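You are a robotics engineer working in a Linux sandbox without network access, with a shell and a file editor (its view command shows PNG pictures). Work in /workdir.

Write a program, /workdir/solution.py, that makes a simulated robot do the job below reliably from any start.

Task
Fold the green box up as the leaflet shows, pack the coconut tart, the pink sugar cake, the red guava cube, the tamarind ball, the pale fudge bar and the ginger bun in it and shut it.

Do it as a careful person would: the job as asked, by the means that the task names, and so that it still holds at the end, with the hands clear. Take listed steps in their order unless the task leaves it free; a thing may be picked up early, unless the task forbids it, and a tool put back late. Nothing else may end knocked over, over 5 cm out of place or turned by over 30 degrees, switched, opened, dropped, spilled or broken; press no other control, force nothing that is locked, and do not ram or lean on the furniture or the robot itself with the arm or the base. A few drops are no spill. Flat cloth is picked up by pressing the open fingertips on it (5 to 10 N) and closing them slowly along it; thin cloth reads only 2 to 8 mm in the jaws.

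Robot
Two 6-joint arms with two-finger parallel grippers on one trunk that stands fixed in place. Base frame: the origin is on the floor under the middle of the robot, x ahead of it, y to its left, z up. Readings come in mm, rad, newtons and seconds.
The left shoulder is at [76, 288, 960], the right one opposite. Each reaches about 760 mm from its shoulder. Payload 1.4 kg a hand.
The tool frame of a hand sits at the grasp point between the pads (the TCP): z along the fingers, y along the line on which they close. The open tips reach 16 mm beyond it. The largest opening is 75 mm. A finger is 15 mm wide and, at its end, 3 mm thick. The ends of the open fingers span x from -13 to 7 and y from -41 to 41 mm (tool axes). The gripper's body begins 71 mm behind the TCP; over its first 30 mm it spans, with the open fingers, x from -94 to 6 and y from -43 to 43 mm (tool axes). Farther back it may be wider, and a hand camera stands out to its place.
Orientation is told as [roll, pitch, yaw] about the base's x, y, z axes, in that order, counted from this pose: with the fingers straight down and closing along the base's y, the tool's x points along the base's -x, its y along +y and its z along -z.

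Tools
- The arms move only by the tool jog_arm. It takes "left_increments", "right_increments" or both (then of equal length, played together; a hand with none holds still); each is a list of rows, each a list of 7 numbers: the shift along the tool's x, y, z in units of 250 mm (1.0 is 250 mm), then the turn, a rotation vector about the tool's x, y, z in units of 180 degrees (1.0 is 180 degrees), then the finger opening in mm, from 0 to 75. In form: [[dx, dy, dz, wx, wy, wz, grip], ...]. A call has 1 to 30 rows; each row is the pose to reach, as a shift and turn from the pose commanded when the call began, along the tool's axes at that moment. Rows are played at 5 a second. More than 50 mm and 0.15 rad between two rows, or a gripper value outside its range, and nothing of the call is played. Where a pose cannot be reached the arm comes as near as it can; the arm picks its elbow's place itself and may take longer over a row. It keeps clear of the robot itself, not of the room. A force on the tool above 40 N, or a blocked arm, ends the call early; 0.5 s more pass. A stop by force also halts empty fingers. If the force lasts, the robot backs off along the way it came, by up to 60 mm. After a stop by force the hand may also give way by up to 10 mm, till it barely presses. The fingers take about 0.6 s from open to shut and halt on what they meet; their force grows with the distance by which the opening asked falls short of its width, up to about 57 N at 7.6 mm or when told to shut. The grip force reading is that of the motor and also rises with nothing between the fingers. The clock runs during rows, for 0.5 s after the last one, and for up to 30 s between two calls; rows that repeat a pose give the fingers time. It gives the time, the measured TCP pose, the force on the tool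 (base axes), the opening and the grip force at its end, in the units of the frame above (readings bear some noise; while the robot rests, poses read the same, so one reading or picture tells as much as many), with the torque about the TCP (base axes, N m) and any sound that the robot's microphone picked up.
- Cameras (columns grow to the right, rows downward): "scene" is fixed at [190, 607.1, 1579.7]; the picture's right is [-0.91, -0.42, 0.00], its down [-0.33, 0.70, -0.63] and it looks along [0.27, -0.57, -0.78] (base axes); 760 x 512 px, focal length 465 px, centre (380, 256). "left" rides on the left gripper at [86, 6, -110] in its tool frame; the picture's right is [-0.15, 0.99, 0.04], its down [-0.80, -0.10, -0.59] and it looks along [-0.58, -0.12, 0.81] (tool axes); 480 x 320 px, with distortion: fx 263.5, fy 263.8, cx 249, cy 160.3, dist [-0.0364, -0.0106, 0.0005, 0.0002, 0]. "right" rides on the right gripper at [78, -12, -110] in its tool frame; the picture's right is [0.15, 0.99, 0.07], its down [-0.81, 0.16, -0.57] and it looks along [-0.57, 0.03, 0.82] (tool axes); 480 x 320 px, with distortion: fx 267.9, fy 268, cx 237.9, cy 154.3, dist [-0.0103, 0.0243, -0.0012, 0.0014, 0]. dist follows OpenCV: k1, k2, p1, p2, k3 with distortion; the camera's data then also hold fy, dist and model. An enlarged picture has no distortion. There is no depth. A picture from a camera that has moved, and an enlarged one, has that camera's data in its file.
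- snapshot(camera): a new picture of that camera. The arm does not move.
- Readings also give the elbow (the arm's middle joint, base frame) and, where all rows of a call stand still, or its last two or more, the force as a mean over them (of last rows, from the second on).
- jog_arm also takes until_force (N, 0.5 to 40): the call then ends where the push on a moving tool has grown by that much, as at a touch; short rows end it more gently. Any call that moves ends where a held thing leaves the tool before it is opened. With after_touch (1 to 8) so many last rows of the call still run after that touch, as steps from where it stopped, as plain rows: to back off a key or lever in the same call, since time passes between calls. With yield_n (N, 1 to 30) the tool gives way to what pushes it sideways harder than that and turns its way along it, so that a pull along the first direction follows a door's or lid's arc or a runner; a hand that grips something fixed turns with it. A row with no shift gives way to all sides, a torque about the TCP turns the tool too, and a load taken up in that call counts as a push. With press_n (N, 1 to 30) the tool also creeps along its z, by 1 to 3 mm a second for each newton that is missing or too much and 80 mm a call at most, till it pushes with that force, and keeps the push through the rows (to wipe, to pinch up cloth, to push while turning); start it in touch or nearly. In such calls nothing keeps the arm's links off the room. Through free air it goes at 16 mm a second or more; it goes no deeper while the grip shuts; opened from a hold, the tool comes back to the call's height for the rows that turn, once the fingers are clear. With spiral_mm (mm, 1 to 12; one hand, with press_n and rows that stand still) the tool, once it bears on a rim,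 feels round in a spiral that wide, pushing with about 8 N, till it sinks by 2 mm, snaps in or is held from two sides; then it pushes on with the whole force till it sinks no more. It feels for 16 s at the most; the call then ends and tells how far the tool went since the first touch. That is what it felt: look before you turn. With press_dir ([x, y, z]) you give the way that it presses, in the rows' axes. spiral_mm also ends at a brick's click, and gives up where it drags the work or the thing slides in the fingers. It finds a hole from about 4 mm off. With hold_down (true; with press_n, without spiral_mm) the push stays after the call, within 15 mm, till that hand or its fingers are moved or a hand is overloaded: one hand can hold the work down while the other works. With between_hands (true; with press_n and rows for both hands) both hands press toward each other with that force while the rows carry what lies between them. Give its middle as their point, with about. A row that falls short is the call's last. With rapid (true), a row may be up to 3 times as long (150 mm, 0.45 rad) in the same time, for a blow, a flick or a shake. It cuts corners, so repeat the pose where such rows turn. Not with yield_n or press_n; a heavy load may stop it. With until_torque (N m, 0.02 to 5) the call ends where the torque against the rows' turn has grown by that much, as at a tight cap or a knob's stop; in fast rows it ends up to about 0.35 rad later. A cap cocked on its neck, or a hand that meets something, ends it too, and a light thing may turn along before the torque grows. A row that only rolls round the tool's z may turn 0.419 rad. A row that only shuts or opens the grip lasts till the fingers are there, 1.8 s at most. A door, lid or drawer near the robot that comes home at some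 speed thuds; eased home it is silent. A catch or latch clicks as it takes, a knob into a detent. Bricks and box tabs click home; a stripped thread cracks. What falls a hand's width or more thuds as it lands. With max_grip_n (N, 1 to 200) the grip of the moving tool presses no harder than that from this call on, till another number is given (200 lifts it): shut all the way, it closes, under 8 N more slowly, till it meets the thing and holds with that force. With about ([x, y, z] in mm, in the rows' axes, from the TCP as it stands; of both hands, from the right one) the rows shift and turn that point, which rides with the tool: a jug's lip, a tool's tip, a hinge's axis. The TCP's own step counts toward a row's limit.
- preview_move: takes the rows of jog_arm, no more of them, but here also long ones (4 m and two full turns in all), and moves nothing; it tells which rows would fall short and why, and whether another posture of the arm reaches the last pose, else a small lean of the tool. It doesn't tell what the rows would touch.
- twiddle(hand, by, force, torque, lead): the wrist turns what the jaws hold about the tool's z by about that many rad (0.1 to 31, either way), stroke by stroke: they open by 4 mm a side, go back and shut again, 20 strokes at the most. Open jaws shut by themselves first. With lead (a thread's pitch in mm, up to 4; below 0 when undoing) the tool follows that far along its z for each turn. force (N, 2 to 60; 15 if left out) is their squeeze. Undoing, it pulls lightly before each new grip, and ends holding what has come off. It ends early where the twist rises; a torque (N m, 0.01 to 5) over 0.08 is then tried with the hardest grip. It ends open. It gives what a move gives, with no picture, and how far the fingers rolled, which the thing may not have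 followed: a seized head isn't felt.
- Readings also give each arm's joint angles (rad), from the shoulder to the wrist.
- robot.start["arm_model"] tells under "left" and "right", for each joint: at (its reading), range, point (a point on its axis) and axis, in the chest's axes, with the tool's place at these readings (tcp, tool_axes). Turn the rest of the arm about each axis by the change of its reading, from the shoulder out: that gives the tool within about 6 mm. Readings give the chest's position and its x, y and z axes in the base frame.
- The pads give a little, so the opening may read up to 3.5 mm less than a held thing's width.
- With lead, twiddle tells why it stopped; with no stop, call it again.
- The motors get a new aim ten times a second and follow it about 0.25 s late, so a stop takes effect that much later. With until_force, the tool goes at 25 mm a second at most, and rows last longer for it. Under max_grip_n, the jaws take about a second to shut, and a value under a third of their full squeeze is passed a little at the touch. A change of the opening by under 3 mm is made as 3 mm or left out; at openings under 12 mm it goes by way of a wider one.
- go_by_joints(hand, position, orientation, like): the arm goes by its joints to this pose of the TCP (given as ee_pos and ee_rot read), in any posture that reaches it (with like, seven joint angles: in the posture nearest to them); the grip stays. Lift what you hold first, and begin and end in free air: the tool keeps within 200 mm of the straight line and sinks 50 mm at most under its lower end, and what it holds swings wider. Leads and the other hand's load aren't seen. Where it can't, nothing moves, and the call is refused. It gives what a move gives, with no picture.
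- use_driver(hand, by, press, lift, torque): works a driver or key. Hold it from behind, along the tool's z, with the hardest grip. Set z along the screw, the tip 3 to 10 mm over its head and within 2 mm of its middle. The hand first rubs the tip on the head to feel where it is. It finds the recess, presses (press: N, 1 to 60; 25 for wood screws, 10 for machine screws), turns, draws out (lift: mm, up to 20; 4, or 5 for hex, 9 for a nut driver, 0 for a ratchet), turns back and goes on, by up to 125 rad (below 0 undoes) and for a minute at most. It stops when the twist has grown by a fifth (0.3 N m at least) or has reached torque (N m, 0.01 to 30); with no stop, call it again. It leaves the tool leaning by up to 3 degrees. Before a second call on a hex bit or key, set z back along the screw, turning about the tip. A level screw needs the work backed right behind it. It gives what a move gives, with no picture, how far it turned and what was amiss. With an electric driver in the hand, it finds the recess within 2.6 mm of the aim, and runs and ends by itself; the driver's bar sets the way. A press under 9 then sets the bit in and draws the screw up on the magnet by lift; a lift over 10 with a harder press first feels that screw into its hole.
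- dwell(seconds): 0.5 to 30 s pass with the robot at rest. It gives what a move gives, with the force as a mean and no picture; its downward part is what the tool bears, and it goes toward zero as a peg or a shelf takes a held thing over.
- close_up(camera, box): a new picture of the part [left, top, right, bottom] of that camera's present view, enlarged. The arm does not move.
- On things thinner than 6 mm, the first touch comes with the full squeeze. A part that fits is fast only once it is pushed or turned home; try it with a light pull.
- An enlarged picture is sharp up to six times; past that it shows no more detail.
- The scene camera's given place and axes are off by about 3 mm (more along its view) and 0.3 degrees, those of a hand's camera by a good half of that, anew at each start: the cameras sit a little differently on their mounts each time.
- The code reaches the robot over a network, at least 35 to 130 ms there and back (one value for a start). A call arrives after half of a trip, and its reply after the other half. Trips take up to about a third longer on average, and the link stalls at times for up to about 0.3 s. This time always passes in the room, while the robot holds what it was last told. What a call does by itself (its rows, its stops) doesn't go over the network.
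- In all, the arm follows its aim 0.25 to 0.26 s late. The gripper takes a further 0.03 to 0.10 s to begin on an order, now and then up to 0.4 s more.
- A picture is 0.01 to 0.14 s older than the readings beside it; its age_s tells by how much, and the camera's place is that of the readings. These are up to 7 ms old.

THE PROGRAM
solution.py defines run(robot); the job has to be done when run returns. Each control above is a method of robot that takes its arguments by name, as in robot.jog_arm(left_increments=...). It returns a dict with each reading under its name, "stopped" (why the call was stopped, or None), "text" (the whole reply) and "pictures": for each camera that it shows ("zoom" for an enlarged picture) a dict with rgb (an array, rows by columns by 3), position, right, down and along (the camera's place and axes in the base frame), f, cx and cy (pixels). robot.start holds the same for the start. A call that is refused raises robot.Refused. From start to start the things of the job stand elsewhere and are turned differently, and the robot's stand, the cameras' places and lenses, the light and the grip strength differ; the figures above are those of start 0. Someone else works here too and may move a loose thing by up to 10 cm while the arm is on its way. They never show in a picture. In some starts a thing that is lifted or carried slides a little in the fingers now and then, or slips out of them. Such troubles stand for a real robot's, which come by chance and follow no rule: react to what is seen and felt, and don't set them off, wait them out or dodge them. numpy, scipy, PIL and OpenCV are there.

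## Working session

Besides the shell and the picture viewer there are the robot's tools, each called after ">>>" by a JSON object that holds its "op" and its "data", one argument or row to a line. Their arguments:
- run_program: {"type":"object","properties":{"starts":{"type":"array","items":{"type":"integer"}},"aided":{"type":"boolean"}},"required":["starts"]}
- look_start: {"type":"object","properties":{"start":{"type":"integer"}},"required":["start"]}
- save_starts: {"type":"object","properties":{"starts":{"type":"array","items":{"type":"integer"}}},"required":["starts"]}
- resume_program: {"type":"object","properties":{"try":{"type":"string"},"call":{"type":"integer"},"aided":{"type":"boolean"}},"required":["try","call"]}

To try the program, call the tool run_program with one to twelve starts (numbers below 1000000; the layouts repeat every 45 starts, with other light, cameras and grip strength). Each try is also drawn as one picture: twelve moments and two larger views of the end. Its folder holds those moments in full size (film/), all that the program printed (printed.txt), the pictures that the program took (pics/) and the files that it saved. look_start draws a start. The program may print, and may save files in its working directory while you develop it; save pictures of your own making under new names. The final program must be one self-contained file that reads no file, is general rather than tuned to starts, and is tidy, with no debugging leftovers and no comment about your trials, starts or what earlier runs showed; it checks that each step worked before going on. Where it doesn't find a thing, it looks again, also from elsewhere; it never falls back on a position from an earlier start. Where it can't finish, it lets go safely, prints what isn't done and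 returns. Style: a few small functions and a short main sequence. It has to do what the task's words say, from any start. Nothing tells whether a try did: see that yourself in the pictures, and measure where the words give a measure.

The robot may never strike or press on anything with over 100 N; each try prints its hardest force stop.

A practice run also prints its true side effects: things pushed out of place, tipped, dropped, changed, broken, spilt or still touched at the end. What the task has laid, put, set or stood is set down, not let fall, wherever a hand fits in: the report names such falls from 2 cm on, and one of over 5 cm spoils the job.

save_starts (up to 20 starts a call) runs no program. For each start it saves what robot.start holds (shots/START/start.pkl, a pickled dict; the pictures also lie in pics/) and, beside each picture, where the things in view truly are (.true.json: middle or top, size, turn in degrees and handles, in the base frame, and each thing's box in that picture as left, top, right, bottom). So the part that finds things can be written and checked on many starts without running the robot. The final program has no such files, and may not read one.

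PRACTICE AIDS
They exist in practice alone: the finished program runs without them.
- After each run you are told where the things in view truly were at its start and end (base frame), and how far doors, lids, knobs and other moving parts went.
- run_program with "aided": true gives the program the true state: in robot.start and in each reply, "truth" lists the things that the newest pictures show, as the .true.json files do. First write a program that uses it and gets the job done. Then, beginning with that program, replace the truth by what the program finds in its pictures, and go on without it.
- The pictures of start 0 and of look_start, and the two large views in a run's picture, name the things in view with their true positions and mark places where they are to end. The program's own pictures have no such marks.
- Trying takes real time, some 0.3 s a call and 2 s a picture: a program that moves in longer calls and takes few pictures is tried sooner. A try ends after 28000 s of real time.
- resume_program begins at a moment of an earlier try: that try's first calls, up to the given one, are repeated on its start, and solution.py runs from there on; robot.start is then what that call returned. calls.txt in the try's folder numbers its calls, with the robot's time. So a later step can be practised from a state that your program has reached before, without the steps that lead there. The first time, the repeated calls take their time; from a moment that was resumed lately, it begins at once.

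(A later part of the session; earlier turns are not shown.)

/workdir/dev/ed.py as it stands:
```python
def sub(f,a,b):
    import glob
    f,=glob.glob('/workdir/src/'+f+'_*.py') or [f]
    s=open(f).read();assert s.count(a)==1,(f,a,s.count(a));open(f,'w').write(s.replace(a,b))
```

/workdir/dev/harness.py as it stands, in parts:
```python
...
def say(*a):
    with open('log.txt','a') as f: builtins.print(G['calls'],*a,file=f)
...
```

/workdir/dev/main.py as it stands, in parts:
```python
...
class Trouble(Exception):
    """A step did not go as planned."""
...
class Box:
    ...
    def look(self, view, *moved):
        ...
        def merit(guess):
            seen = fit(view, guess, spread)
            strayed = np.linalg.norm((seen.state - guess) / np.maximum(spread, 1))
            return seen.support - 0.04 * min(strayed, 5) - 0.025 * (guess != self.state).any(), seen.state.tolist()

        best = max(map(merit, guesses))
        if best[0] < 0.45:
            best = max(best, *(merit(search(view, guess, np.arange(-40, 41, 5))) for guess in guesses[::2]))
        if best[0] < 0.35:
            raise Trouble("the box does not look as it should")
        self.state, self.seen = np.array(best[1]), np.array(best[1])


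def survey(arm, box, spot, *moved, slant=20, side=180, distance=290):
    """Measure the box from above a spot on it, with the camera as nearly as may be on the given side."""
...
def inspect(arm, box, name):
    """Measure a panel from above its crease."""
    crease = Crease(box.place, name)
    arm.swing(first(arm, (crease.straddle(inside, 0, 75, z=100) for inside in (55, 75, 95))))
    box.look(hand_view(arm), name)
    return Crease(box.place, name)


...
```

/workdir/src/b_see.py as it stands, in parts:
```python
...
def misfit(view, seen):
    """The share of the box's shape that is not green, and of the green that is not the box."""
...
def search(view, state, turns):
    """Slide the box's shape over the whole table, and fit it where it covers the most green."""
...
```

```bash
cd /workdir && cat src/e_*.py
```

```text
# ---------------------------------------------------------------- folding

SIDES = "near side", "far side"
WORK_Y, ROLL_Y, LID_Y = 280, 242, 168
PACKING, CLOSING = (365, 170), (420, 205, 66)


class Crease:
    """Hand poses across one panel's crease. Tilt leans the hand the way that the panel folds."""

    def __init__(self, place, name, along=20, slant=0):
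        panel = PANELS[name]
        spot, camera = {"side": (along * Y, Y if place.yaw > -12 else -Y),
                        "wing": (212 * Y, -Y), "flap": (-25 * X, -X)}[name[-4:]]
        self.level = turn(X, slant) @ upright(camera)
        self.place, self.hinge, self.out = place, panel.hinge + spot, panel.out
        self.width = ((panel.outline - panel.hinge[:2]) @ panel.out[:2]).max()

    def way(self, u, z, tilt, grip, press=0.0, lever=0.0):
        return Way(self.place.at(*(self.hinge + u * self.out + z * Z)),
                   self.place.R @ turn(np.cross(self.out, Z), tilt) @ self.level,
                   grip, -press * Z, lever * self.level[:, 1] @ self.out)

    def straddle(self, inside, tilt, span, z=CARD, press=0.0):
        """The inner fingertip is this far inside the crease."""
        u, rise = polar(tilt) * span / 2
        return self.way(u - inside, z + rise, tilt, span, press, -span / 2)

    def outer(self, u, z, tilt, span):
        """The outer fingertip is this far outside the crease."""
        return self.way(*([u, z] - polar(tilt) * span / 2), tilt, span)

    def pinch(self, angle, radius, grip=0.0, z=2.0):
        u, rise = radius * polar(angle)
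        return self.way(u, z + rise, angle - 90, grip)


def most(arm, way_at, values):
    """The first of the values whose way point is within reach."""
    for value in values:
        if arm.solve(way_at(value)) is not None:
            return value
    raise Trouble(f"the {arm.name} hand cannot reach its work")


def sprung(angle):
    """Where a crease comes to rest after it was held at an angle."""
    return max(0, min(0.59 * angle, angle - 14))


def stroke(arm, crease, rest):
    """Pin the card with one fingertip and lever the panel's edge up with the other."""
    inside = 69 - crease.width * polar(rest)[0]
    land = crease.straddle(inside, -6, 75, z=7, press=4)
    arm.go(crease.straddle(inside, -6, 75, z=40))
    arm.settle(crease.straddle(inside, -6, 75, z=22))
    arm.go(land._replace(force=0 * Z), land._replace(lever=-land.lever),
           crease.straddle(inside, -3.5, 75, press=27)._replace(lever=0.3 * land.lever), speed=30)
    arm.grip(0, 19, 1.0)
    way = crease.straddle(min(inside, inside + arm.width - 67), 10, arm.width)
    arm.go(way._replace(grip=0, force=-27 * (Z + 0.2 * crease.place.R @ crease.out)), speed=40, wait=4)
    arm.grip(75)
    arm.go(arm.way._replace(force=0 * Z), crease.straddle(inside, 0, 75, z=45))


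def catch(arm, crease, rest):
    """Take a raised panel by its faces. Gives the radius at which it is held."""
    edge, top = crease.width * polar(rest)
    tilt = most(arm, lambda t: crease.outer(edge + 20, 4, t - 3, 50), range(int(np.clip(rest - 60, -25, 0)), 10, 3))
    z = max(0, 4 + 30 * polar(tilt)[1], top - 30)
    low, held = crease.outer(max(edge - 7, 7), z, tilt, 13), crease.pinch(90 + tilt, crease.width - top + z - 4)
    arm.swing(crease.outer(edge + 20, top + 35, tilt, 55))
    arm.settle(crease.outer(edge + 16, z + 8, tilt, 55))
    press = -np.interp(apart(low.p, arm.points[0]), [200, 340], [0, 9]) * Z * (rest < 45)  # a bent arm is stiff
    arm.go(crease.outer(edge + 8, z, tilt, 48), crease.outer(max(edge - 2, 14), z, tilt, 32)._replace(force=press),
           crease.outer(max(edge - 4, 14), z + 2, tilt, 22)._replace(force=press),
           low._replace(force=0.7 * press), speed=35, max_grip_n=200)
    arm.grip(0, wait=0)
    arm.go(held, speed=60, wait=0.6)
    if not 1 < arm.width < 7:
        raise Trouble("the fingers missed the panel")
    return (arm.pose()[0][2] - crease.place.origin[2] - 2) / polar(tilt)[0]


def inspect(arm, box, name):
    """Measure a panel from above its crease."""
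    crease = Crease(box.place, name)
    arm.swing(first(arm, (crease.straddle(inside, 0, 75, z=100) for inside in (55, 75, 95))))
    box.look(hand_view(arm), name)
    return Crease(box.place, name)


def fold_up(arm, box, name, angle, enough, goal):
    """Raise a panel off the table, carry the box to a place by it, bend it to an angle and let it spring back."""
    crease = inspect(arm, box, name)
    for strokes in range(9):
        if box[name] > 23 - 1.3 * strokes:
            break
        stroke(arm, crease, box[name])
        box[name] += 0.3 * (28 - box[name])
        crease = inspect(arm, box, name)
    for _ in range(2):
        if box[name] < enough:
            radius = catch(arm, crease, box[name])
            arm.go(crease.pinch(90, radius), speed=80)
            carry(arm, box, goal)
            crease.place = goal
            angle = most(arm, lambda a: crease.pinch(a + 3, radius), range(angle, 80, -1))
            box[name] = sprung(angle)
            arc = [crease.pinch(a, radius) for a in np.linspace(88, angle, 4)]
            arm.go(*arc, speed=70, wait=10)
            arm.go(*arc[::-1], speed=100)
            arm.settle(arc[0], 4)
            arm.grip(60)
            arm.go(crease.pinch(88, 80, 60))
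            crease, angle = inspect(arm, box, name), angle + 5
    if box[name] < enough - 8:
        raise Trouble(f"the {name} stands at only {box[name]:.0f} degrees")


def carry(arm, box, goal):
    """Slide the held box to a place. It is drawn clear of the things beside and behind it before it is turned."""
    start, way = box.place, arm.way
    gap = goal.at(*MIDDLE) - start.at(*MIDDLE)
    via = start._replace(origin=start.origin + [min(gap[0], -0.3 * abs(start.yaw)), max(gap[1], 0), 0])
    ways = []
    for share in np.linspace(0, 1, 2 + int(abs(goal.yaw - start.yaw) / 15)):
        place = via.toward(goal, share)
        R = place.R @ start.R.T
        ways.append(way._replace(p=place.origin + R @ (way.p - start.origin) + 2 * Z, R=R @ way.R))
    arm.go(*ways, speed=80)
    box.place = goal


def drag(arm, box, goal, spot):
    """Slide the box to a place, without turning it, with the open fingertips pressed on a spot."""
    start, box.place = box.place, goal._replace(yaw=box.place.yaw)
    begin = Way(start.at(*spot, CARD), DOWN, 75)
    end = begin._replace(p=begin.p + (goal.origin - start.origin) * [1, 1.3, 0])  # the fingers slip sideways
    hold_down(arm, begin, 10)
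    force = 4 * unit(end.p - begin.p) - 10 * Z
    arm.go(begin._replace(force=force), end._replace(force=force), speed=70, wait=0.4)
    arm.go(end._replace(force=-6 * Z), end, end._replace(p=end.p + 50 * Z), speed=80)


def bring(arm, box, goal, tolerance=10):
    """Move the box, by a standing side if it has one, until it is seen at the place."""
    for _ in range(6):
        place = box.place
        walls = [name for name in SIDES[::-1] if box[name] > 60 and box["base"] < 15
                 and arm.solve(Crease(place, name).pinch(box[name], 80)) is not None]
        if np.linalg.norm(place.origin - goal.origin) < tolerance and (not walls or abs(place.yaw - goal.yaw) < tolerance / 2):
            return
        if walls:
            pinch(arm, Crease(place, walls[0], -10).pinch(box[walls[0]], 27), 38)
            carry(arm, box, goal)
            arm.settle(arm.way._replace(p=arm.way.p - 2 * Z), 3)
            release(arm, 38)
        else:
            spots = [(0, 200)] + [(0, 20), (-60, 60), (60, 60)] * int(box["base"] < 15)
            drag(arm, box, goal, min(spots, key=lambda spot: np.linalg.norm(place.at(*spot)[:2] - [390, 300])))
        survey(arm, box, (0, 170 if box["base"] > 15 else 20))
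        tolerance += 2
    raise Trouble("the box does not slide into place")


def workable(arm, box, name):
    crease = Crease(box.place, name)
    return crease.outer(55, 0, 0, 0).p[0] > 242 and arm.solve(crease.outer(70, 40, -8, 55), margin=0.08) is not None


def sides_up(left, right, box):
    survey(left, box, (0, 20), *SIDES)
    for name in sorted(SIDES, key=lambda name: not workable(left, box, name)):
        lift_x, bend_x, enough = (412, 382, 79) if name == "near side" else (372, 393, 86)
        if box[name] < enough:
            if not workable(left, box, name):
                bring(left, box, box.place.moved(lift_x, WORK_Y))
            fold_up(left, box, name, 148, enough, box.place.moved(bend_x, WORK_Y))


def lean(direction, tilt):
    """Tool axes with the fingers leaning toward a direction, one above the other."""
    across = np.cross(heading(direction), Z)
    return turn(across, tilt) @ upright(-across)


def pinch(arm, way, opening, thickness=(1, 5), force=200):
    """Come down along the fingers onto a standing wall and take hold of it."""
    def above(height):
        return way._replace(p=way.p - height * way.R[:, 2], grip=opening)
    arm.swing(first(arm, map(above, (80, 60, 45))))
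    arm.settle(above(32), 3)
    arm.settle(above(0), 3)
    arm.grip(0, force, 0.8)
    if not thickness[0] < arm.width < thickness[1]:
        raise Trouble("the fingers missed the card")


def release(arm, opening=40):
    """Open, and draw back along the fingers."""
    arm.grip(opening)
    arm.go(shifted(arm, arm.way._replace(force=0 * Z), -75 * arm.way.R[:, 2]))


def hold_down(arm, way, force):
    arm.swing(way._replace(p=way.p + 75 * Z))
    arm.settle(way._replace(p=way.p + 14 * Z), 4)
    arm.go(way, way._replace(force=-force * Z), speed=30)


def stand_by(right, box):
    """The right hand waits in front of the box."""
    right.swing(Way(box.place.origin * Z + [340, min(box.place.origin[1] - 290, -40), 170], lean(80, 45), 0))


def ear_in(left, box, name):
    side, end = np.sign(PANELS[name].outline[0])
    place, wall = box.place, 106.5 + 29 * polar(box[PANELS[name].parent])[0]

    def way(angle, x=108.5):
        along = heading(end * (90 + side * angle))
        return Way(place.at(*(35 * along + [side * x, end * 78, 29])), upright(side * place.R @ along), 0)

    angles = np.linspace(max(box[name], 0), 150, 11)
    pinch(left, way(angles[0], wall + 2), 50)
    left.go(*map(way, angles), speed=130, wait=8)
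    box[name] = 88
    left.go(way(120), way(88), speed=130)
    release(left, 30)


def ears_in(left, right, box):
    bring(left, box, box.place.moved(388, WORK_Y))
    for side, which in (NEAR, "near "), (FAR, "far "):
        ears = [which + "front ear", which + "back ear"]
        if min(box[ear] for ear in ears) < 70:
            stand_by(right, box)
            hold_down(right, Way(box.place.at(-side * 76, -160, CARD), lean(box.place.yaw + 88, 45), 0), 10)
            for ear in ears:
                if box[ear] < 70:
                    ear_in(left, box, ear)
            right.step(70 * Z)
            stand_by(right, box)
        survey(left, box, (35 + side * 85, 0), *ears)
        if min(box[ear] for ear in ears) < 70:
            raise Trouble(f"the {which}ears do not stay in")


def pitched(place, way, angle):
    """The way point turned up about the crease between base and back wall."""
    R, pivot = turn(place.R @ X, -angle), place.at(0, 81.5)
    return way._replace(p=pivot + R @ (way.p - pivot), R=R @ way.R)


def at_front(place, x, u, z, tilt, grip=0, aim=88):
    """The right hand's upper fingertip, `u` outside the front crease."""
    R = lean(place.yaw + aim, tilt)
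    return Way(place.at(x, -81.5 - u, z) - grip / 2 * R[:, 1], R, grip, 0 * Z, grip / 2)


def under_rim(place, x, front, top, inner, tilt, **hand):
    """The fingertip on the outside of the inner wall, with the way to push as its force."""
    slope = front + top + inner
    rim = [0, CARD / 2] + 42.5 * polar(front) + 7.3 * polar(front + top) + 41 * polar(slope)
    touch = max(slope, 105 - tilt)
    way = at_front(place, x, *(rim - 15 * polar(touch) + 3 * polar(touch - 90)), tilt, **hand)
    return way._replace(force=place.R @ [0, *polar(90 - slope)])


def follow(arm, way_at, keys, limit, ahead=4):
    """Push along a path through these keys, with the force raised until the card gives way."""
    path = [way_at(*key) for a, b in zip(keys, keys[1:])
            for key in np.linspace(a, b, int(np.linalg.norm(way_at(*a).p - way_at(*b).p) / 2), endpoint=False)]
    points, here, aside, push = np.array([way.p for way in path]), 0, 0 * Z, 1.5
    arm.go(path[0]._replace(force=0 * Z), speed=50)
    for _ in range(len(path) + 20):
        aim, normal = path[min(here + ahead, len(path) - 1)], path[here].force
        aside = aside - normal * (aside @ normal)
        arm.go(aim._replace(force=push * normal + aside), speed=60)
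        p = arm.pose()[0]
        here = int(np.linalg.norm(points - p, axis=1).argmin())
        if here >= len(path) - 2:
            return
        aside = np.clip(aside + 0.08 * (points[here] - p), -9, 9)
        push = np.clip(push + 0.17 * (aim.p - p) @ normal, 0, limit)
    raise Trouble("the card does not give way")


FRONT = "front", "top", "inner"
LOCKED = 90, 81, 98, 90, 90


def front_wall_up(left, right, box):
    """Tip the box so that a finger gets under the front wall, and bend that up."""
    if box["front"] > 20:
        return
    bring(left, box, box.place.moved(388, WORK_Y), tolerance=12)
    place = box.place
    wall = Crease(place, "near side", 35).pinch
    pinch(left, wall(box["near side"], 16), 45)
    left.go(*(pitched(place, wall(90, 16), angle) for angle in (0, 8, 19)), speed=60)
    right.swing(at_front(place, -30, 140, 65, 50, aim=80))
    right.settle(at_front(place, -30, 110, 25, 50, aim=80), 4)
    right.go(under_rim(place, -30, 24, 7, 6, 50, aim=80)._replace(force=0 * Z), speed=60)
    left.go(pitched(place, wall(90, 16), 8), wall(box["near side"], 16)._replace(force=-3 * Z), speed=40)
    follow(right, lambda *key: under_rim(place, -30, *key, aim=80), [(26, 7, 6, 50), (72, 7, 6, 50)], 9, ahead=6)
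    right.go(right.way, wait=6)
    box["front"] = 33
    right.go(under_rim(place, -30, 50, 2, 2, 50, aim=80)._replace(force=0 * Z),
             at_front(place, -30, 90, 35, 50, aim=80), at_front(place, -30, 120, 60, 50, aim=80), speed=60)
    stand_by(right, box)
    carry(left, box, place.moved(388, ROLL_Y))
    release(left, 45)
    survey(left, box, (0, -60), "front")
    if box["front"] < 20:
        raise Trouble("the front wall lies flat again")


def roll_keys(box, *keys):
    """Angles of the front creases from where they are now through these, each with the hand's tilt."""
    keys, rolled = np.array(keys), np.maximum(keys, [box[name] for name in FRONT] + [0])
    rolled[:, 3] = np.interp(rolled[:, :3].sum(1), keys[:, :3].sum(1), keys[:, 3])
    return rolled


def astride(place, u, z, tilt, grip, force):
    """The right hand's fingers on both sides of the front wall, pressing down."""
    return at_front(place, -65, u, z, tilt, grip, aim=90)._replace(force=-force * Z)


def roll_over(right, box):
    """Roll the wall's top and the inner wall in over the ears, and shut the fingers on both walls."""
    def rim(*key):
        return under_rim(box.place, -65, *key, grip=np.interp(key[3], [42, 54], [40, 10]), aim=90)

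    way = functools.partial(astride, box.place)
    tilt = most(right, lambda tilt: way(-25, 30, tilt, 30, 0), range(6, 20))
    keys = roll_keys(box, (0, 0, 0, 54), (65, 6, 5, 45), (91, 7, 6, 36), (95, 45, 10, 33), (95, 72, 10, 32))
    begin = rim(*keys[0])._replace(force=0 * Z)
    right.swing(begin._replace(p=begin.p + box.place.R @ [0, -30, 25]))
    right.settle(begin._replace(p=begin.p + box.place.R @ [0, -14, 4]), 4)
    follow(right, rim, keys, 14)
    box["front"], box["top"], box["inner"], right.clicks = 52, 55, 55, 0
    right.go(way(-36, 48, 31, 40, 7), way(-36, 38, 28, 40, 12), way(-33, 28, 24, 40, 17), speed=5, wait=1)
    right.go(way(-29, 22, tilt + 5, 35, 16), way(-20, 16, tilt, 25, 12), way(-4, 18, tilt, 0, 3),
             speed=15, wait=1, max_grip_n=200)


def lock_tabs(right, box):
    """Draw the box near enough to hold its front wall upright, and work the tabs into their slots."""
    box.place = box.place.moved(385, LID_Y)
    way = functools.partial(astride, box.place)
    z = right.pose()[0][2] - box.place.origin[2] - 2
    right.go(right.way._replace(force=0 * Z), way(-4, z, -3, 0, 0), way(-4, z, -3, 0, 8), speed=50, wait=1)
    for squeeze, force in (20, 22), (28, 28), (14, 22), (40, 30):
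        if right.clicks < 2:
            right.go(way(-10, 12, 0, 12, 0), speed=60, wait=0.4, max_grip_n=200)
            right.settle(way(-10, 27, 0, 12, 0), 3)
            right.go(way(-4, 27, 0, 0, 0), speed=999, wait=0.8)
            right.go(way(-4, 27, 0, 0, force), speed=25, wait=1.6, max_grip_n=squeeze)
    right.go(way(-4, 16, 0, 0, 0), speed=40)
    right.go(way(-10, 16, 0, 12, 0), speed=999)
    right.go(way(-26, 20, 0, 45, 0), speed=30, max_grip_n=200)
    release(right, 45)


def front_wall_over(left, right, box):
    if box["front"] < 80:
        bring(left, box, box.place.moved(388, ROLL_Y), tolerance=14)
        wall = Crease(box.place, "near side", 42, slant=-30).pinch
        pinch(left, wall(box["near side"], 20), 40)
        left.go(wall(91, 20), wall(91, 20)._replace(force=-15 * Z), speed=30)
        roll_over(right, box)
        left.go(wall(89, 20), speed=30)
        release(left)
    else:
        rest(left, 0.6)
        pinch(right, astride(box.place, -4, 16, 0, 0, 0), 45, thickness=(6, 14))
    lock_tabs(right, box)
    stand_by(right, box)
    box.seen = box.state.copy()
    box["front"], box["top"], box["inner"], box["near side"], box["far side"] = LOCKED
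    view = survey(left, box, (0, -60), *FRONT, *SIDES)
    if box["front"] < 80 or not right.clicks:
        raise Trouble("the tabs do not hold")
    box["front"], box["top"], box["inner"], box["near side"], box["far side"] = LOCKED
    box.look(view)


def prop(place, angle, back=0):
    """The right hand's fingers under the tipped base."""
    y, z = 125 * polar(angle)
    return Way(place.at(-25, 81.5 - y - back, z - 4), lean(place.yaw + 75, 68), 0)


def back_wall_up(left, right, box):
    """Tip the tray up against its lid, which stays on the table, and prop it there."""
    def way(place, angle, lift=0.0):
        hold = pitched(place, Way(place.at(0, -77.8, 18), place.R @ turn(Y, -22) @ DOWN, 0), angle)
        return hold._replace(p=hold.p + lift * Z)

    if box["base"] > 30:
        return
    pinch(left, way(box.place, 0), 45, thickness=(6, 12))
    left.go(way(box.place, 0, 3), way(box.place.moved(385, LID_Y), 0, 3), speed=80)
    place = box.place = box.place.moved(385, LID_Y)
    angle = most(left, lambda a: way(place, a + 3), range(90, 50, -2))
    left.go(*(way(place, a) for a in np.linspace(0, angle, 9)), wait=4)
    right.swing(prop(place, 47, back=90))
    right.settle(prop(place, 47), 3)
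    left.go(*(way(place, a) for a in np.linspace(angle, 49, 4)))
    box["base"], box["back"] = 45, 0
    release(left, 45)
    survey(left, box, (0, 170), "base")
    if box["base"] < 30:
        raise Trouble("the tray does not stay tipped")


def wings_up(left, right, box):
    for name, x in ("far wing", 385), ("near wing", 425):
        if box[name] < 42:
            if not workable(left, box, name):
                bring(left, box, box.place.moved(x, LID_Y))
            fold_up(left, box, name, 92, 45, box.place.moved(810 - x, LID_Y))


def flap_in(left, right, box):
    """Fold the lid's flap over, and press its crease flat so that it stays in."""
    fold_up(left, box, "flap", 140, 76, box.place.moved(385, LID_Y))
    way = functools.partial(Crease(box.place, "flap").straddle, 48, 20)
    left.swing(way(70, z=60))
    left.settle(way(70, z=15), 3)
    left.go(way(70), way(70, press=18), speed=30)
    left.go(way(21, press=18), speed=20, wait=6, max_grip_n=200)
    left.go(way(70, press=18), speed=30)
    left.go(way(70), way(70, z=60))
    box["flap"] = 98
    inspect(left, box, "flap")
    if box["flap"] < 88:
        raise Trouble("the flap does not stay in")


def set_down(left, right, box):
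    """Lift the lid by its flap, so that the tray sinks onto the table."""
    def way(place, angle):
        return pitched(place, Crease(place, "flap").pinch(box["flap"], 22), -angle)

    if box["base"] > 15:
        pinch(left, way(box.place, 0), 45)
        right.step(-140 * box.place.R @ Y)
        left.go(*(way(box.place, angle) for angle in (15, 30, 40)), speed=80)
        box.place, box["base"], box["back"] = box.place.moved(*PACKING), 0, 37
        left.go(way(box.place, 40))
        release(left, 45)
    stand_by(right, box)
    survey(left, box, (0, 20), "back")
    if box["back"] < 25:
        raise Trouble("the back wall does not stay up")
```

```bash
cd /workdir && cat src/f_*.py src/g_*.py src/z_*.py; cat dev/harness.py dev/full.py dev/build.sh dev/ls.sh
```

```text
# ---------------------------------------------------------------- packing

# Tint is log(red / green), log(green / blue). Size and middle are those of the coloured part.
Kind = namedtuple("Kind", "tint size middle round")
KINDS = {"coconut tart": Kind((0.28, 0.5), (45, 45, 20), 10, True),
         "pink sugar cake": Kind((0.4, -0.17), (41, 35, 10), 18, False),
         "red guava cube": Kind((0.75, -0.06), (34, 32, 24), 12, False),
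         "tamarind ball": Kind((0.25, 0.3), (36, 36, 27), 13, True),
         "pale fudge bar": Kind((0.11, 0.28), (46, 26, 21), 10, False),
         "ginger bun": Kind((0.33, 0.85), (48, 48, 23), 11, True)}
Sweet = namedtuple("Sweet", "name p yaw whole")
FLOOR, GENTLE = 3.5, 2
SLOTS = [(x, y) for y in (36, -23) for x in (58, 0, -58)]


def patches(chart):
    """The patches of a chart that are wide enough for a sweet, parted at their necks."""
    cores, count = ndimage.label(ndimage.distance_transform_edt(chart) > 6.5, np.ones((3, 3)))
    gap, nearest = ndimage.distance_transform_edt(cores == 0, return_indices=True)
    labels = cores[tuple(nearest)] * chart * (gap < 14)
    return [labels == label + 1 for label in range(count)]


def sweets_in(view, table):
    """The sweets in a view, as patches warmer than what lies around them. A whole one shows just its outline."""
    grid = np.moveaxis(np.mgrid[180:840:1.5, -500:400:1.5, :1], 0, -1)[:, :, 0]
    pixels = view.project(grid + (table + FLOOR + 12) * Z)
    clear = sample(view.clear, pixels) > 0
    red, green, blue = (np.log(sample(plane, pixels, 1) + 0.01) for plane in np.moveaxis(view.rgb, 2, 0))
    warmth = cv2.medianBlur((red - np.minimum(green, blue)) * (red > green) * clear, 3)
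    warmth = ndimage.white_tophat(warmth, 45)
    chart = ndimage.binary_fill_holes(warmth > np.clip(0.36 * ndimage.maximum_filter(warmth, 13), 0.12, 0.23))
    for blob in patches(chart):
        blob = ndimage.binary_opening(ndimage.binary_fill_holes(blob & (warmth > 0.52 * np.median(warmth[blob]))))
        tint = np.median([red[blob] - green[blob], green[blob] - blue[blob]], axis=1)
        misfit, name, p, yaw = min(matched(view, pixels[blob], tint, name, table) for name in KINDS)
        if misfit < 16:
            yield Sweet(name, p, yaw, misfit < 6.5 and clear[ndimage.binary_dilation(blob)].all())


def matched(view, spots, tint, name, table):
    """How badly a blob fits a kind of sweet, with the place and turn that fit best."""
    kind, directions = KINDS[name], polar(np.arange(0, 180, 10))
    points = view.on_level(spots, table + FLOOR + kind.middle)
    p, yaws = points.mean(0), np.arange(0, 1 if kind.round else 180, 4)
    shape = np.array(list(itertools.product(np.linspace(-1, 1, 6 if kind.round else 2), repeat=3)))
    shape = (unit(shape) if kind.round else shape) * kind.size / 2
    shadows = np.array([view.on_level(view.project(p + shape @ turn(Z, yaw).T), p[2]) for yaw in yaws])
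    excess = np.ptp(points[:, :2] @ directions, axis=0) - np.ptp(shadows[..., :2] @ directions, axis=1)
    misfits = excess.std(1) + 0.4 * np.abs(excess.mean(1))
    hue = np.log(complex(*tint) / complex(*kind.tint))
    return misfits.min() + np.hypot(3 * hue.real, 10 * hue.imag), name, p, yaws[misfits.argmin()]


def bearing(arm, point):
    return np.degrees(np.arctan2(*(point - arm.points[0])[1::-1]))


def inside(box, sweet, margin=0):
    return (np.abs((sweet.p - box.place.origin) @ box.place.R)[:2] < np.add([105, 78], margin)).all()


def view_of(arm, target, height):
    """A picture of a point on the table from as straight above as the arm gets."""
    back = -heading(bearing(arm, target))
    ways = (gaze(arm, target, target + height * Z + gap * back, back) for gap in range(20, 400, 15))
    arm.swing(first(arm, (way for way in ways if way.p[2] > target[2] + 70)))
    return hand_view(arm)


def searching_views(right, box):
    """Views of the table from near to far, and last from the fixed camera."""
    floor = box.place.origin * Z
    for spot in (370, -150), (480, -150), (600, -170), (690, -190), (340, 10), (500, 30), (300, -200), (450, -370):
        yield view_of(right, floor + [*spot, 15], 270)
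    rest(right, 0.6)
    scene = scene_view(right.robot)
    corners = scene.project(floor + list(itertools.product((270, 760), (-380, 60), [0])))
    part = np.clip([corners.min(0), corners.max(0)], 0, scene.clear.shape[::-1]).astype(int).ravel().tolist()
    yield View(right.robot.close_up(camera="scene", box=part)["pictures"]["zoom"])


def grasps(arm, middle, floor, least, turns=range(-90, 91, 6)):
    """Ways to hold a thing from all sides, each with the least lean that is within reach."""
    outward = bearing(arm, middle)
    for yaw in outward + np.array(turns):
        for tilt in range(least, 50, 3):
            R = turn(Z, yaw) @ turn(Y, -tilt) @ DOWN
            way = Way(middle + (floor + 0.09 * tilt - middle[2]) / R[2, 2] * R[:, 2] + 3 * R[:, 0], R, 0)
            if all(arm.solve(way._replace(p=way.p + step)) is not None for step in (5 * heading(outward), 60 * Z - 15 * R[:, 2])):
                if min(way.p[0] + (R @ arm.eye)[0], way.p[0] - 100 * R[0, 0]) > 205:
                    yield yaw, tilt, way
                break


def backed(arm, way, back, up):
    return shifted(arm, way, up * Z - back * way.R[:, 2])


def pick(right, box, sweet, others, least, tried):
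    """Take a sweet lightly by two sides that are free. Gives the hand's lean, or None if the sweet is not there."""
    kind, table = KINDS[sweet.name], box.place.origin[2]

    def cost(yaw, tilt, way):
        skew = 0 if kind.round else abs((yaw - sweet.yaw + 45) % 90 - 45)
        tips = way.p + np.outer([-0.5, 0.5], span(yaw) * way.R[:, 1])
        crowded = sum(np.maximum(0, KINDS[other.name].size[0] / 2 + 14 - apart(tips, other.p)).sum() for other in others)
        repeated = sum(apart(way.p, old.p) < 25 and abs(way.R[:, 1] @ old.R[:, 1]) > 0.9 for old in tried)
        return tilt + skew + 2 * crowded + 12 * repeated + 0.3 * span(yaw) + 0.1 * abs(yaw - bearing(right, way.p))

    def span(yaw):
        return min(75, 20 + (kind.size[0] if kind.round else np.abs(polar(yaw - sweet.yaw + 90)) @ kind.size[:2]))

    choices = list(grasps(right, sweet.p * [1, 1, 0] + (table + FLOOR + 11) * Z, table + FLOOR + 2, least))
    if not choices:
        return None
    yaw, tilt, way = min(choices, key=lambda choice: cost(*choice))
    right.swing(backed(right, way._replace(grip=75), 55, 20))
    right.settle(backed(right, way._replace(grip=75), 32, 14), 4)
    seen = min(sweets_in(hand_view(right), table), key=lambda other: apart(other.p, sweet.p), default=None)
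    familiar = any(apart(way.p, old.p) < 15 for old in tried)
    tried.append(way)
    if seen and seen.whole and apart(seen.p, sweet.p) < 16:
        way = shifted(right, way, (seen.p - sweet.p) * [1, 1, 0])
    elif not familiar and not (seen and apart(seen.p, sweet.p) < 16):
        return None
    way = way._replace(grip=span(yaw))
    right.settle(backed(right, way, 30, 3), 3)
    right.settle(way, 3)
    right.grip(0, GENTLE, 1.4)
    right.settle(backed(right, right.way, 0, 3), 2.5)  # fingers that rub on the tray do not shut
    for _ in range(4):
        width = right.width
        right.grip(0, GENTLE, 0.2)
        if width - right.width < 0.5:
            break
    return tilt


def berth(right, box, slot, tilt=0):
    """The lean and the way point for setting a sweet down in a slot, clear of the front wall."""
    least = min(tilt, 39 if slot[1] < 0 else 30)
    choices = list(grasps(right, box.place.at(*slot, CARD + 11), box.place.origin[2] + CARD + 1, least, (-12, 0, 12)))
    if not choices:
        raise Trouble("the right hand cannot reach into the box")
    return min(choices, key=lambda choice: choice[1] + 0.2 * abs(choice[0] - 55))[1:]


def put(right, way):
    right.swing(backed(right, way, 15, 55))
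    right.settle(backed(right, way, 0, 32), 3)
    if right.width > 12:
        right.settle(way, 3)
    right.taken_at = None
    right.grip(right.width + 9, GENTLE)
    right.go(backed(right, right.way, 28, 8), backed(right, right.way, 50, 50))


def transfer(right, way):
    """Lift the held sweet and set it down. If it slips out, the hand goes up and it is looked for again."""
    right.taken_at = right.way
    try:
        right.go(backed(right, right.way, 0, 16), backed(right, right.way, 25, 42), speed=80, wait=0.6)
        if right.width > 12:
            put(right, way)
    except Trouble as trouble:
        if "left the tool" not in str(trouble):
            raise
        right.taken_at = None
        right.go(backed(right, right.way._replace(grip=60), 40, 35))
    right.taken_at = None
    right.grip(75, GENTLE, 0)


def packed(left, box):
    """How many sweets the left hand's camera sees in the box, and the points that they cover."""
    view = survey(left, box, (8, 8), slant=5, side=100, distance=335)
    rest(left, 0.8)
    grid = np.moveaxis(np.mgrid[-102:102:1.5, -72:90:1.5, :1], 0, -1)[:, :, 0]
    pixels = view.project(box.place.at(0, 0, 18) + grid @ box.place.R.T)
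    redness = sample(np.log(view.rgb[..., 0] / view.rgb[..., 1]), pixels, 1)
    chart = sample(view.clear, pixels) & (redness > 0.25 * np.percentile(redness, 25))
    chart = ndimage.binary_opening(chart, iterations=3)
    return len(patches(chart)), grid[chart]


def fetch(right, box, slot, tried):
    """Bring the nearest loose sweet to a slot. Tells whether there was one."""
    table = box.place.origin[2]
    for view in searching_views(right, box):
        loose = [sweet for sweet in sweets_in(view, table) if not inside(box, sweet, 8)]
        for guess in sorted(loose, key=lambda sweet: apart(sweet.p, right.points[0])):
            near = sorted(sweets_in(view_of(right, guess.p, 205), table), key=lambda sweet: apart(sweet.p, guess.p))
            if near and apart(near[0].p, guess.p) < 30 and not inside(box, near[0], 8):
                tilt = pick(right, box, near[0], near[1:], max(0, berth(right, box, slot)[0] - 6), tried)
                if tilt is not None:
                    transfer(right, berth(right, box, slot, tilt)[1])
                return True
    return False


def pack(left, right, box):
    tried, count, area = [], 0, np.inf
    for _ in range(20):
        rest(right, -0.3)
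        seen, covered = packed(left, box)
        count, area = max(seen, count + (len(covered) > area + 250)), len(covered)  # two that touch may look like one
        if count >= len(KINDS):
            return
        slot = max(SLOTS, key=lambda slot: apart(covered, [*slot, 0]).min(initial=24))
        if not fetch(right, box, slot, tried):
            break
    raise Trouble(f"only {count} sweets are seen in the box")


# ---------------------------------------------------------------- shutting

WINGS = "near wing", "far wing"


def on_lid(place, back, lid, x, along, depth):
    """A point so far along the lid from its crease, and so deep under it."""
    return place.at(x, *([81.5, CARD / 2] + 43.5 * polar(back) + along * polar(back + lid) + depth * polar(back + lid + 90)))


def lid_over(left, right, box):
    """Push the lid over until it stands up by itself. The right hand keeps the box from sliding."""
    def way(back, lid, tilt, off=0, beyond=0, force=0):
        slope = max(0, 109 - tilt - back - lid)
        along, depth = np.array([154 + beyond, -4 - off]) - 27 * polar(slope)
        R = place.R @ turn(X, -tilt) @ turn(Y, -15 - max(0, tilt) / 3) @ DOWN
        return Way(on_lid(place, back, lid, 0, along, depth), R, 0, force * place.R @ [0, *polar(back + lid + 90 + slope)])

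    def stop(y, z):
        return Way(place.at(0, y, z), lean(place.yaw + 80, 48), 0)

    if box["back"] + box["lid"] > 62:
        return
    bring(left, box, box.place.moved(*PACKING), tolerance=20)
    place, now = box.place, (box["back"], box["lid"], 70 - box["back"] - box["lid"])
    right.swing(stop(-130, 90))
    right.settle(stop(-95, 30), 3)
    right.go(stop(-82, 30), speed=30)
    left.swing(way(*now, off=15, beyond=70))
    left.go(way(*now, off=15))
    keys = (60, 3, 8), (75, 5, -9), (88, 8, -22), (88, 28, -22), (88, 45, -15), (88, 54, -8)
    left.go(way(*now), *(way(*key, force=2) for key in keys), speed=80, wait=10)
    box["back"], box["lid"] = 48, 26
    left.go(way(70, 45, -15), way(52, 30, -5), way(52, 28, -5, off=25), way(52, 28, -5, off=25, beyond=60), speed=60)
    right.go(stop(-110, 40), stop(-220, 150))
    survey(left, box, (0, 20), "back", "lid", slant=10)
    if box["back"] + box["lid"] < 62:
        raise Trouble("the lid does not stand up")


def at_wing(place, side, back, lid, off, squeeze, down):
    """Shut fingers laid on the outside of a wing."""
    tilt = np.interp(back + lid, [74, 150], [74, 3] if side == FAR else [47, -24])
    R = place.R @ turn(X, -tilt) @ turn(Y, 21 * side) @ upright(Y)
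    return Way(on_lid(place, back, lid, side * (101 + off), 92 + 6 * side, 38), R, 0, place.R @ [-side * squeeze, 0, -down])


def wings_in(left, right, box):
    """Squeeze the wings between both hands and lower the lid until they are between the side walls."""
    bring(left, box, box.place.moved(*CLOSING), tolerance=9)
    place, now, hands = box.place, np.array([box["back"], box["lid"]]), {left: FAR, right: NEAR}
    for arm, side in hands.items():
        arm.swing(at_wing(place, side, *now, 70, 0, 0))
        arm.settle(at_wing(place, side, *now, 38, 0, 0), 3)
    keys = (*now, 28, 0, 0), (*(now + 3), 0, 8, 0), (72, 40, 0, 8, 0), (88, 50, 0, 8, 0.5), (90, 62, 0, 8, 1), (90, 68, 0, 8, 1)
    trims = np.zeros((2, 3))
    for key in np.vstack([np.linspace(a, b, 5)[1:] for a, b in zip(keys, keys[1:])]):
        ways = [at_wing(place, side, *key) for side in hands.values()]
        left.go_both(*([shifted(arm, way, place.R @ trim)] for arm, way, trim in zip(hands, ways, trims)), 3)
        misses = np.array([way.p - arm.pose()[0] for way, arm in zip(ways, hands)]) @ place.R
        misses[:, 0] = misses[:, 0].mean()
        misses[:, 2] -= misses[:, 2].mean() * (key[4] == 0)
        trims = np.clip(trims + 0.6 * misses, -25, 25)
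    back = (90, 60, 10), (90, 56, 28), (88, 45, 30), (72, 40, 30), (55, 30, 30)
    left.go_both(*([shifted(arm, at_wing(place, side, *angles, 0, 0, 0), side * off * place.R @ X)
                    for *angles, off in back] for arm, side in hands.items()), 4)
    box["back"], box["lid"], box["near wing"], box["far wing"] = 84, 65, 86, 86
    rest(right, -0.3)
    survey(left, box, (0, 0), "back", "lid", *WINGS, slant=25)
    if not tucked(box):
        raise Trouble("the wings are not inside the walls")


def tucked(box):
    return box["back"] + box["lid"] > 130 and min(box[wing] for wing in WINGS) > 72


def shut(left, right, box):
    def way(z):
        return Way(box.place.at(0, -8, z), DOWN, 0)

    if box["back"] + box["lid"] < 130:
        wings_in(left, right, box)
    left.swing(way(140))
    left.settle(way(110), 4)
    left.go(*(way(z)._replace(force=-force * Z) for z, force in ((85, 2), (48, 3), (46, 9))), speed=30, wait=4)
    home = left.pose()[0][2] < way(48).p[2]
    left.go(way(50), way(110))
    box["back"], box["lid"] = 90, 91
    survey(left, box, (0, 0), "back", "lid", *WINGS, slant=35)
    if not (home and tucked(box) and box["back"] + box["lid"] > 174):
        raise Trouble("the lid is not shut")


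# ---------------------------------------------------------------- the job

STEPS = [get_bearings, sides_up, ears_in, front_wall_up, front_wall_over, back_wall_up,
         wings_up, flap_in, set_down, pack, lid_over, shut]


def worked(robot, action, *arguments, **options):
    try:
        action(*arguments, **options)
    except (Trouble, robot.Refused) as trouble:
        print(f"{action.__name__}: {trouble}")
        return False
    return True


def let_go(arm, box):
    """Put back a held sweet, stop pressing, open the hand and draw it clear."""
    if arm.taken_at:
        worked(box.robot, put, arm, arm.taken_at)
    arm.taken_at = None
    if arm.way.p[2] < box.place.origin[2] + 150:
        worked(box.robot, arm.step, 0 * Z, speed=60)
        worked(box.robot, release, arm, 72)
    worked(box.robot, rest, arm, 0.3)


def find_again(left, box):
    """Look at the box from one side after another, and between these with the fixed camera."""
    moved = [name for name, i in INDEX.items() if box[name] != box.seen[4 + i]]
    for side in 180, 130, 230:
        if worked(box.robot, survey, left, box, (0, 170 if box["base"] > 15 else 0), *moved, side=side):
            return True
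        worked(box.robot, rest, left, -1.3 if box["base"] < 15 else 2.0)
        worked(box.robot, box.look, scene_view(box.robot), *moved)
    return False


def attempt(step, left, right, box, tries=4):
    for _ in range(tries):
        if worked(box.robot, step, left, right, box):
            return True
        for arm in [left] if box["base"] > 30 else [right, left]:  # the right hand props a tipped tray
            let_go(arm, box)
        if step is not get_bearings and not find_again(left, box):
            break
    return False


def run(robot):
    box = Box(robot)
    left, right = Arm(robot, "left", box), Arm(robot, "right", box)
    left.other, right.other = right, left
    undone = list(itertools.dropwhile(lambda step: attempt(step, left, right, box), STEPS))
    for arm in left, right:
        let_go(arm, box)
    print("Not done: " + ", ".join(step.__name__ for step in undone) if undone else "The box is folded, packed and shut.")
import main,pickle,os,time,traceback,builtins
from main import *
cv2.setNumThreads(1)
np.set_printoptions(linewidth=200,suppress=True,precision=1)
TRUE={'front':'front wall','top':'wall top','inner':'inner wall','back':'back wall','lid':'lid','flap':'lid flap'}
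for a,b in(('near ','left '),('far ','right ')):
    for n in('side','front ear','back ear','wing'): TRUE[a+n]=b+n.replace('wing','lid wing')
G=dict(calls=0,frame=0*Z,step='',fix=False)
def say(*a):
    with open('log.txt','a') as f: builtins.print(G['calls'],*a,file=f)
main.print=lambda *a,**k:say('!!',*a)
class Proxy:
    def __init__(s,r): s.r,s.start,s.Refused=r,r.start,r.Refused
    def __getattr__(s,n):
        f=getattr(s.r,n)
        def call(**k):
            G['calls']+=1;r=f(**k);s.last=r
            if 'heard:' in r['text']: say('heard',r['text'].partition('heard:')[2].partition('\n')[0])
            return r
        return call
def truth(r):
    s=np.full(19,np.nan);T={t['name']:t for t in r.get('truth',[])}
    for n,t in TRUE.items():
        for k,v in T.items():
            if 'now' in v and k[10:]==t: s[4+INDEX[n]]=v['now']
    b=T.get('green box')
    if b:
        s[:2]=b['centre'][:2]-turn(Z,b['yaw'])[:2,1]*81.5*(1-polar(b['tilt'])[0])+G['frame'][:2];s[3]=b['yaw'];s[4]=b['tilt'];s[4+INDEX['back']]-=b['tilt']
    return s
def diff(a,t):
    d=a-t;d[3]=(d[3]+90)%180-90;return d
_look=Box.look
def look(s,view,*moved,**k):
    prior=s.state.copy();err=None
    try: _look(s,view,*moved,**k)
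    except Trouble as e: err=e
    t=truth(s.robot.last);d=diff(s.state,t)
    bad={n:(round(s[n]),round(t[4+i])) for n,i in INDEX.items() if abs(d[4+i])>4 or(n in moved and t[4+i]==t[4+i])}
    say('look',s.state[[0,1,3]].round(),'err',d[[0,1,3]],'sup %.2f'%G['fit'].support,bad,err or '')
    with open('looks.pkl','ab') as f: pickle.dump((G['calls'],G['step'],moved,prior,t,[*s.robot.last['pictures'].values()][0],G['view'].p,G['view'].R,np.packbits(G['view'].clear)),f)
    if G['fix'] and(err or(np.abs(d)>[7,7,9,4]+[9]*15).any()):
        say('FIXED');s.state=s.state-np.nan_to_num(d);s.seen=s.state.copy()
    elif err: raise err
    L=G['L'];pickle.dump((L,L.other,s,G['calls'],G['frame']),open('at%d.pkl'%G['calls'],'wb'))
Box.look=look
_fit=main.fit
def fit(view,*a,**k):
    f=_fit(view,*a,**k)
    if G.get('view') is not view or f.support>G['fit'].support: G.update(view=view,fit=f)
    return f
main.fit=fit
_cal=main.calibrate
def calibrate(arm,state,ways):
    G['frame']=0*Z;t=truth(G['start']);G['frame']=np.nan_to_num(state[:3]-t[:3])
    _cal(arm,state,ways);say('cal',arm.name,(arm.offset*1000).round(),arm.shift,'frame',G['frame'])
main.calibrate=calibrate
def traced(name):
    f=getattr(main,name)
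    def g(arm,*a,**k):
        try: return f(arm,*a,**k)
        finally: say(' ',name,'w',arm.width,'e',(arm.pose()[0]-arm.way.p).round(),'f',arm.way.force.round())
    setattr(main,name,g)
for n in('catch','pinch','follow'): traced(n)
Arm.taken_at=None
Arm.__getstate__=lambda s:{**s.__dict__,'robot':None,'reply':{k:v for k,v in s.reply.items() if k not in('pictures','truth')}}
Box.__getstate__=lambda s:{**s.__dict__,'robot':None,'last':None}
def go(robot,resume=None,at=None,until=None,fix=False,steps=None,tries=3):
    r=Proxy(robot);G['fix']=fix;names=[s.__name__ for s in STEPS]
    if robot.start['t']:
        import glob
        def gap(f): a=pickle.load(open(f,'rb'))[0].reply;return abs(a['t']-robot.start['t'])+sum(np.abs(np.subtract(a[k],robot.start[k])).sum() for k in('left_ee_pos','right_ee_pos'))
        f=min(glob.glob('/workdir/runs/*/%s.pkl'%('at%d'%at if at else resume)),key=gap);say(f,gap(f))
        L,R,box,G['calls'],G['frame']=pickle.load(open(f,'rb'));i=names.index(resume) if resume in names else 0
        box.seen=getattr(box,'seen',box.state.copy());L.robot=R.robot=box.robot=r;q=L.q;L.read(robot.start);say('resumed',np.abs(q-L.q).max())
    else:
        G['start']=robot.start;box=Box(r);L,R=Arm(r,'left',box),Arm(r,'right',box);L.other,R.other=R,L;i=0
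    t0=time.time();G['L']=L;L.box=R.box=box
    for step in steps or STEPS[i:]:
        G['step']=n=step.__name__;pickle.dump((L,R,box,G['calls'],G['frame']),open(n+'.pkl','wb'));say('STEP',n,'t',L.reply['t'],'real',round(time.time()-t0))
        if n==until: break
        try: ok=attempt(step,L,R,box,tries)
        except Exception: say(traceback.format_exc());ok=False
        if not ok: builtins.print('FAILED',n);break
    else: pickle.dump((L,R,box,G['calls'],G['frame']),open('end.pkl','wb'));say('END real',round(time.time()-t0))

def watch(box,names,arms=('right',),cam='right',when=lambda:True):
    _play=Arm.play
    def play(s,*a):
        _play(s,*a)
        if s.name in arms and when():
            t=truth(s.robot.snapshot(camera=cam or s.name));P=box.place;I=lambda v:' '.join('%.0f'%x for x in v)
            say('tip',I(P.R.T@(s.pose()[0]-P.origin)),'f',I(P.R.T@s.way.force),'w',s.width,'a',I(t[4+INDEX[n]] for n in names),'d',I(t[:2]-P.origin[:2]))
    Arm.play=play
def peek(box,names,funcs,cam=None):
    """log the true angles after each go() called straight from these functions"""
    on=[0];watch(box,names,('left','right'),cam,lambda:on[0]);_go=Arm.go
    def go(s,*a,**k):
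        on[0]=sys._getframe(1).f_code.co_name in funcs
        try: _go(s,*a,**k)
        finally: on[0]=0
    Arm.go=go
import sys
def rel(box,s):
    T={t['name']:t for t in box.robot.last.get('truth',[]) if t['name'] in KINDS}
    if not T: return ''
    t=min(T.values(),key=lambda t:apart(t['centre']+G['frame'],s.p));return t['name'][:4],(s.p-t['centre']-G['frame'])[:2].round()
_sw=main.sweets_in
def sweets_in(view,table):
    r=list(_sw(view,table));G['sw']=r
    with open('sweets.pkl','ab') as f: pickle.dump((G['calls'],np.float16(view.rgb),view.K,view.p,view.R,np.packbits(view.clear),table),f)
    return r
main.sweets_in=sweets_in
_pick=main.pick
def pick(right,box,sweet,*a):
    e=rel(box,sweet);r=_pick(right,box,sweet,*a);s=min(G['sw'],key=lambda s:apart(s.p,sweet.p),default=None)
    say('pick',sweet.name[:4],int(sweet.whole),*e,s and(int(s.whole),(s.p-sweet.p)[:2].round()),'tilt',r,'w',right.width);return r
main.pick=pick
_packed=main.packed
def packed(left,box):
    r=_packed(left,box);P=box.place
    say('in',r[0],len(r[1]),*['%s %d %d t%d'%(t['name'][:2],*((t['centre']+G['frame']-P.origin)@P.R)[:2],t['tilt']) for t in box.robot.last.get('truth',[]) if t['name'] in KINDS and t['centre'][1]>60][-6 if r[0]>4 else 9:]);return r
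main.packed=packed
import sys
sys.path.insert(0,'/workdir/dev')
import harness,main
def run(robot): harness.go(robot,fix=False,tries=4)
cat /workdir/src/[a-z]_*.py > /workdir/dev/main.py
# short log: troubles, step times, picks, clicks and bad looks
for d in /workdir/runs/$1_start*; do echo "== ${d##*start}"; python3 - $d <<'P'
import sys,re
out=[]
for l in open(sys.argv[1]+'/log.txt'):
    w=l.split()
    if len(w)<2: continue
    if w[1]=='STEP': out.append(f'{w[0]} {w[2].upper()[:12]}')
    elif w[1]=='look':
        e=[abs(float(x)) for x in re.search(r'err \[(.*?)\]',l)[1].split()]
        a=[(n,x,y) for n,x,y in re.findall(r"'([a-z ]+)': \((-?\d+), (-?\d+)\)",l) if abs(int(x)-int(y))>11 and int(y)>-5]
        if max(e[:2])>8 or e[2]>4 or a or 'should' in l: out.append(f"{w[0]} look {[round(x) for x in e if x==x]} {l.split('sup')[1][2:5]} {' '.join(' '.join(x) for x in a)}")
    elif w[1]=='!!': out.append(w[0]+' !'+l.split('!!')[1].strip()[:90])
    elif w[1]=='catch': out.append('c'+w[3])
    elif w[1]=='pick': out.append(w[2][:2]+w[-1][:2])
    elif w[1]=='in': out.append('in'+w[2])
    elif w[1] in('heard','END') or not w[0].isdigit(): out.append(l.strip())
print('|'.join(out))
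P
done; date
```

```bash
cd /workdir && nproc && free -g | head -2 && df -h /workdir | tail -1 && cat dev/ed.py && cd dev && python3 - <<'P'
from ed import sub
sub('d','''            return seen.support - 0.04 * min(strayed, 5) - 0.025 * (guess != self.state).any(), seen.state.tolist()

        best = max(map(merit, guesses))
        if best[0] < 0.45:
            best = max(best, *(merit(search(view, guess, np.arange(-40, 41, 5))) for guess in guesses[::2]))
        if best[0] < 0.35:
            raise Trouble("the box does not look as it should")
        self.state, self.seen = np.array(best[1]), np.array(best[1])
''','''            trust = seen.support - 0.04 * min(strayed, 5) - 0.025 * (guess != self.state).any()
            return trust - misfit(view, seen), trust, seen.state.tolist()

        best = max(map(merit, guesses))
        if best[1] < 0.45:
            best = max(best, *(merit(search(view, guess, np.arange(-40, 41, 5))) for guess in guesses[::2]))
        if best[1] < 0.35:
            raise Trouble("the box does not look as it should")
        self.state, self.seen = np.array(best[2]), np.array(best[2])
''')
sub('e','''    box["flap"] = 98
    inspect(left, box, "flap")
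''','''    box["flap"] = 98
    survey(left, box, (0, 240), "flap")
''')
sub('/workdir/dev/harness.py','''            if 'heard:' in r['text']''','''            if r.get('stopped'): say('stop',sys._getframe(3).f_code.co_name,r['stopped'][:100])
            if 'heard:' in r['text']''')
P
grep -n "shut\|SHUT" ../runs/128_start3/log.txt | head; sed -n '/STEP lid_over/,$p' ../runs/128_start3/log.txt | cut -c1-220;  sed -n '/STEP shut/,$p' ../runs/128_start6/log.txt | cut -c1-220
```

```text
2
               total        used        free      shared  buff/cache   available
Mem:               3           0           3           0           0           3
/dev/vda        252G  4.2G   77G   6% /
def sub(f,a,b):
    import glob
    f,=glob.glob('/workdir/src/'+f+'_*.py') or [f]
    s=open(f).read();assert s.count(a)==1,(f,a,s.count(a));open(f,'w').write(s.replace(a,b))
100:828 STEP shut t 1661.2 real 2109
815 STEP lid_over t 1623.3 real 2055
828 look [356. 165.   0.] err [1.7 2.2 0.1] sup 0.73 {'lid': (31, 27)} 
828 STEP shut t 1661.2 real 2109
832   pinch w 2.1 e [ 1. -0.  2.] f [0. 0. 0.]
838 look [419. 203.  64.] err [2.  0.8 0.4] sup 0.74 {'lid': (31, 27)} 
868 look [415. 191.  63.] err [ 4.4 -4.8 -0.4] sup 0.72 {'front': (95, 89), 'lid': (57, 58), 'flap': (87, 97), 'near front ear': (85, 90), 'near wing': (86, 85)} 
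875 look [414. 193.  64.] err [ 3.9 -1.3 -0.1] sup 0.75 {'front': (95, 89), 'flap': (87, 98), 'near front ear': (85, 90), 'near wing': (86, 64)} 
875 END real 2221
882 STEP shut t 1787.5 real 2291
887   pinch w 2.2 e [ 0.  0. -0.] f [0. 0. 0.]
893 look [417. 205.  64.] err [ 0.4  0.2 -0.7] sup 0.82 {} 
924 look [397. 179.  70.] err [ 1.5  0.7 -0.1] sup 0.76 {'lid': (42, 34), 'near wing': (46, 65)} 
924 !! shut: the wings are not inside the walls
931 look [398. 180.  70.] err [ 2.1  1.7 -0.1] sup 0.80 {'lid': (43, 34), 'near wing': (46, 65)} 
935   pinch w 2.2 e [ 2.  0. -0.] f [0. 0. 0.]
941 look [416. 206.  66.] err [ 1.1  0.2 -0.4] sup 0.82 {'lid': (43, 34), 'near wing': (46, 65)} 
969 look [418. 214.  67.] err [ 6.9  7.  -0.8] sup 0.75 {'front': (93, 89), 'lid': (64, 61), 'near wing': (86, 86)} 
976 look [409. 209.  67.] err [ 2.9  2.3 -0.2] sup 0.92 {'front': (95, 89), 'lid': (99, 94), 'near wing': (86, 88)} 
976 END real 2526
```

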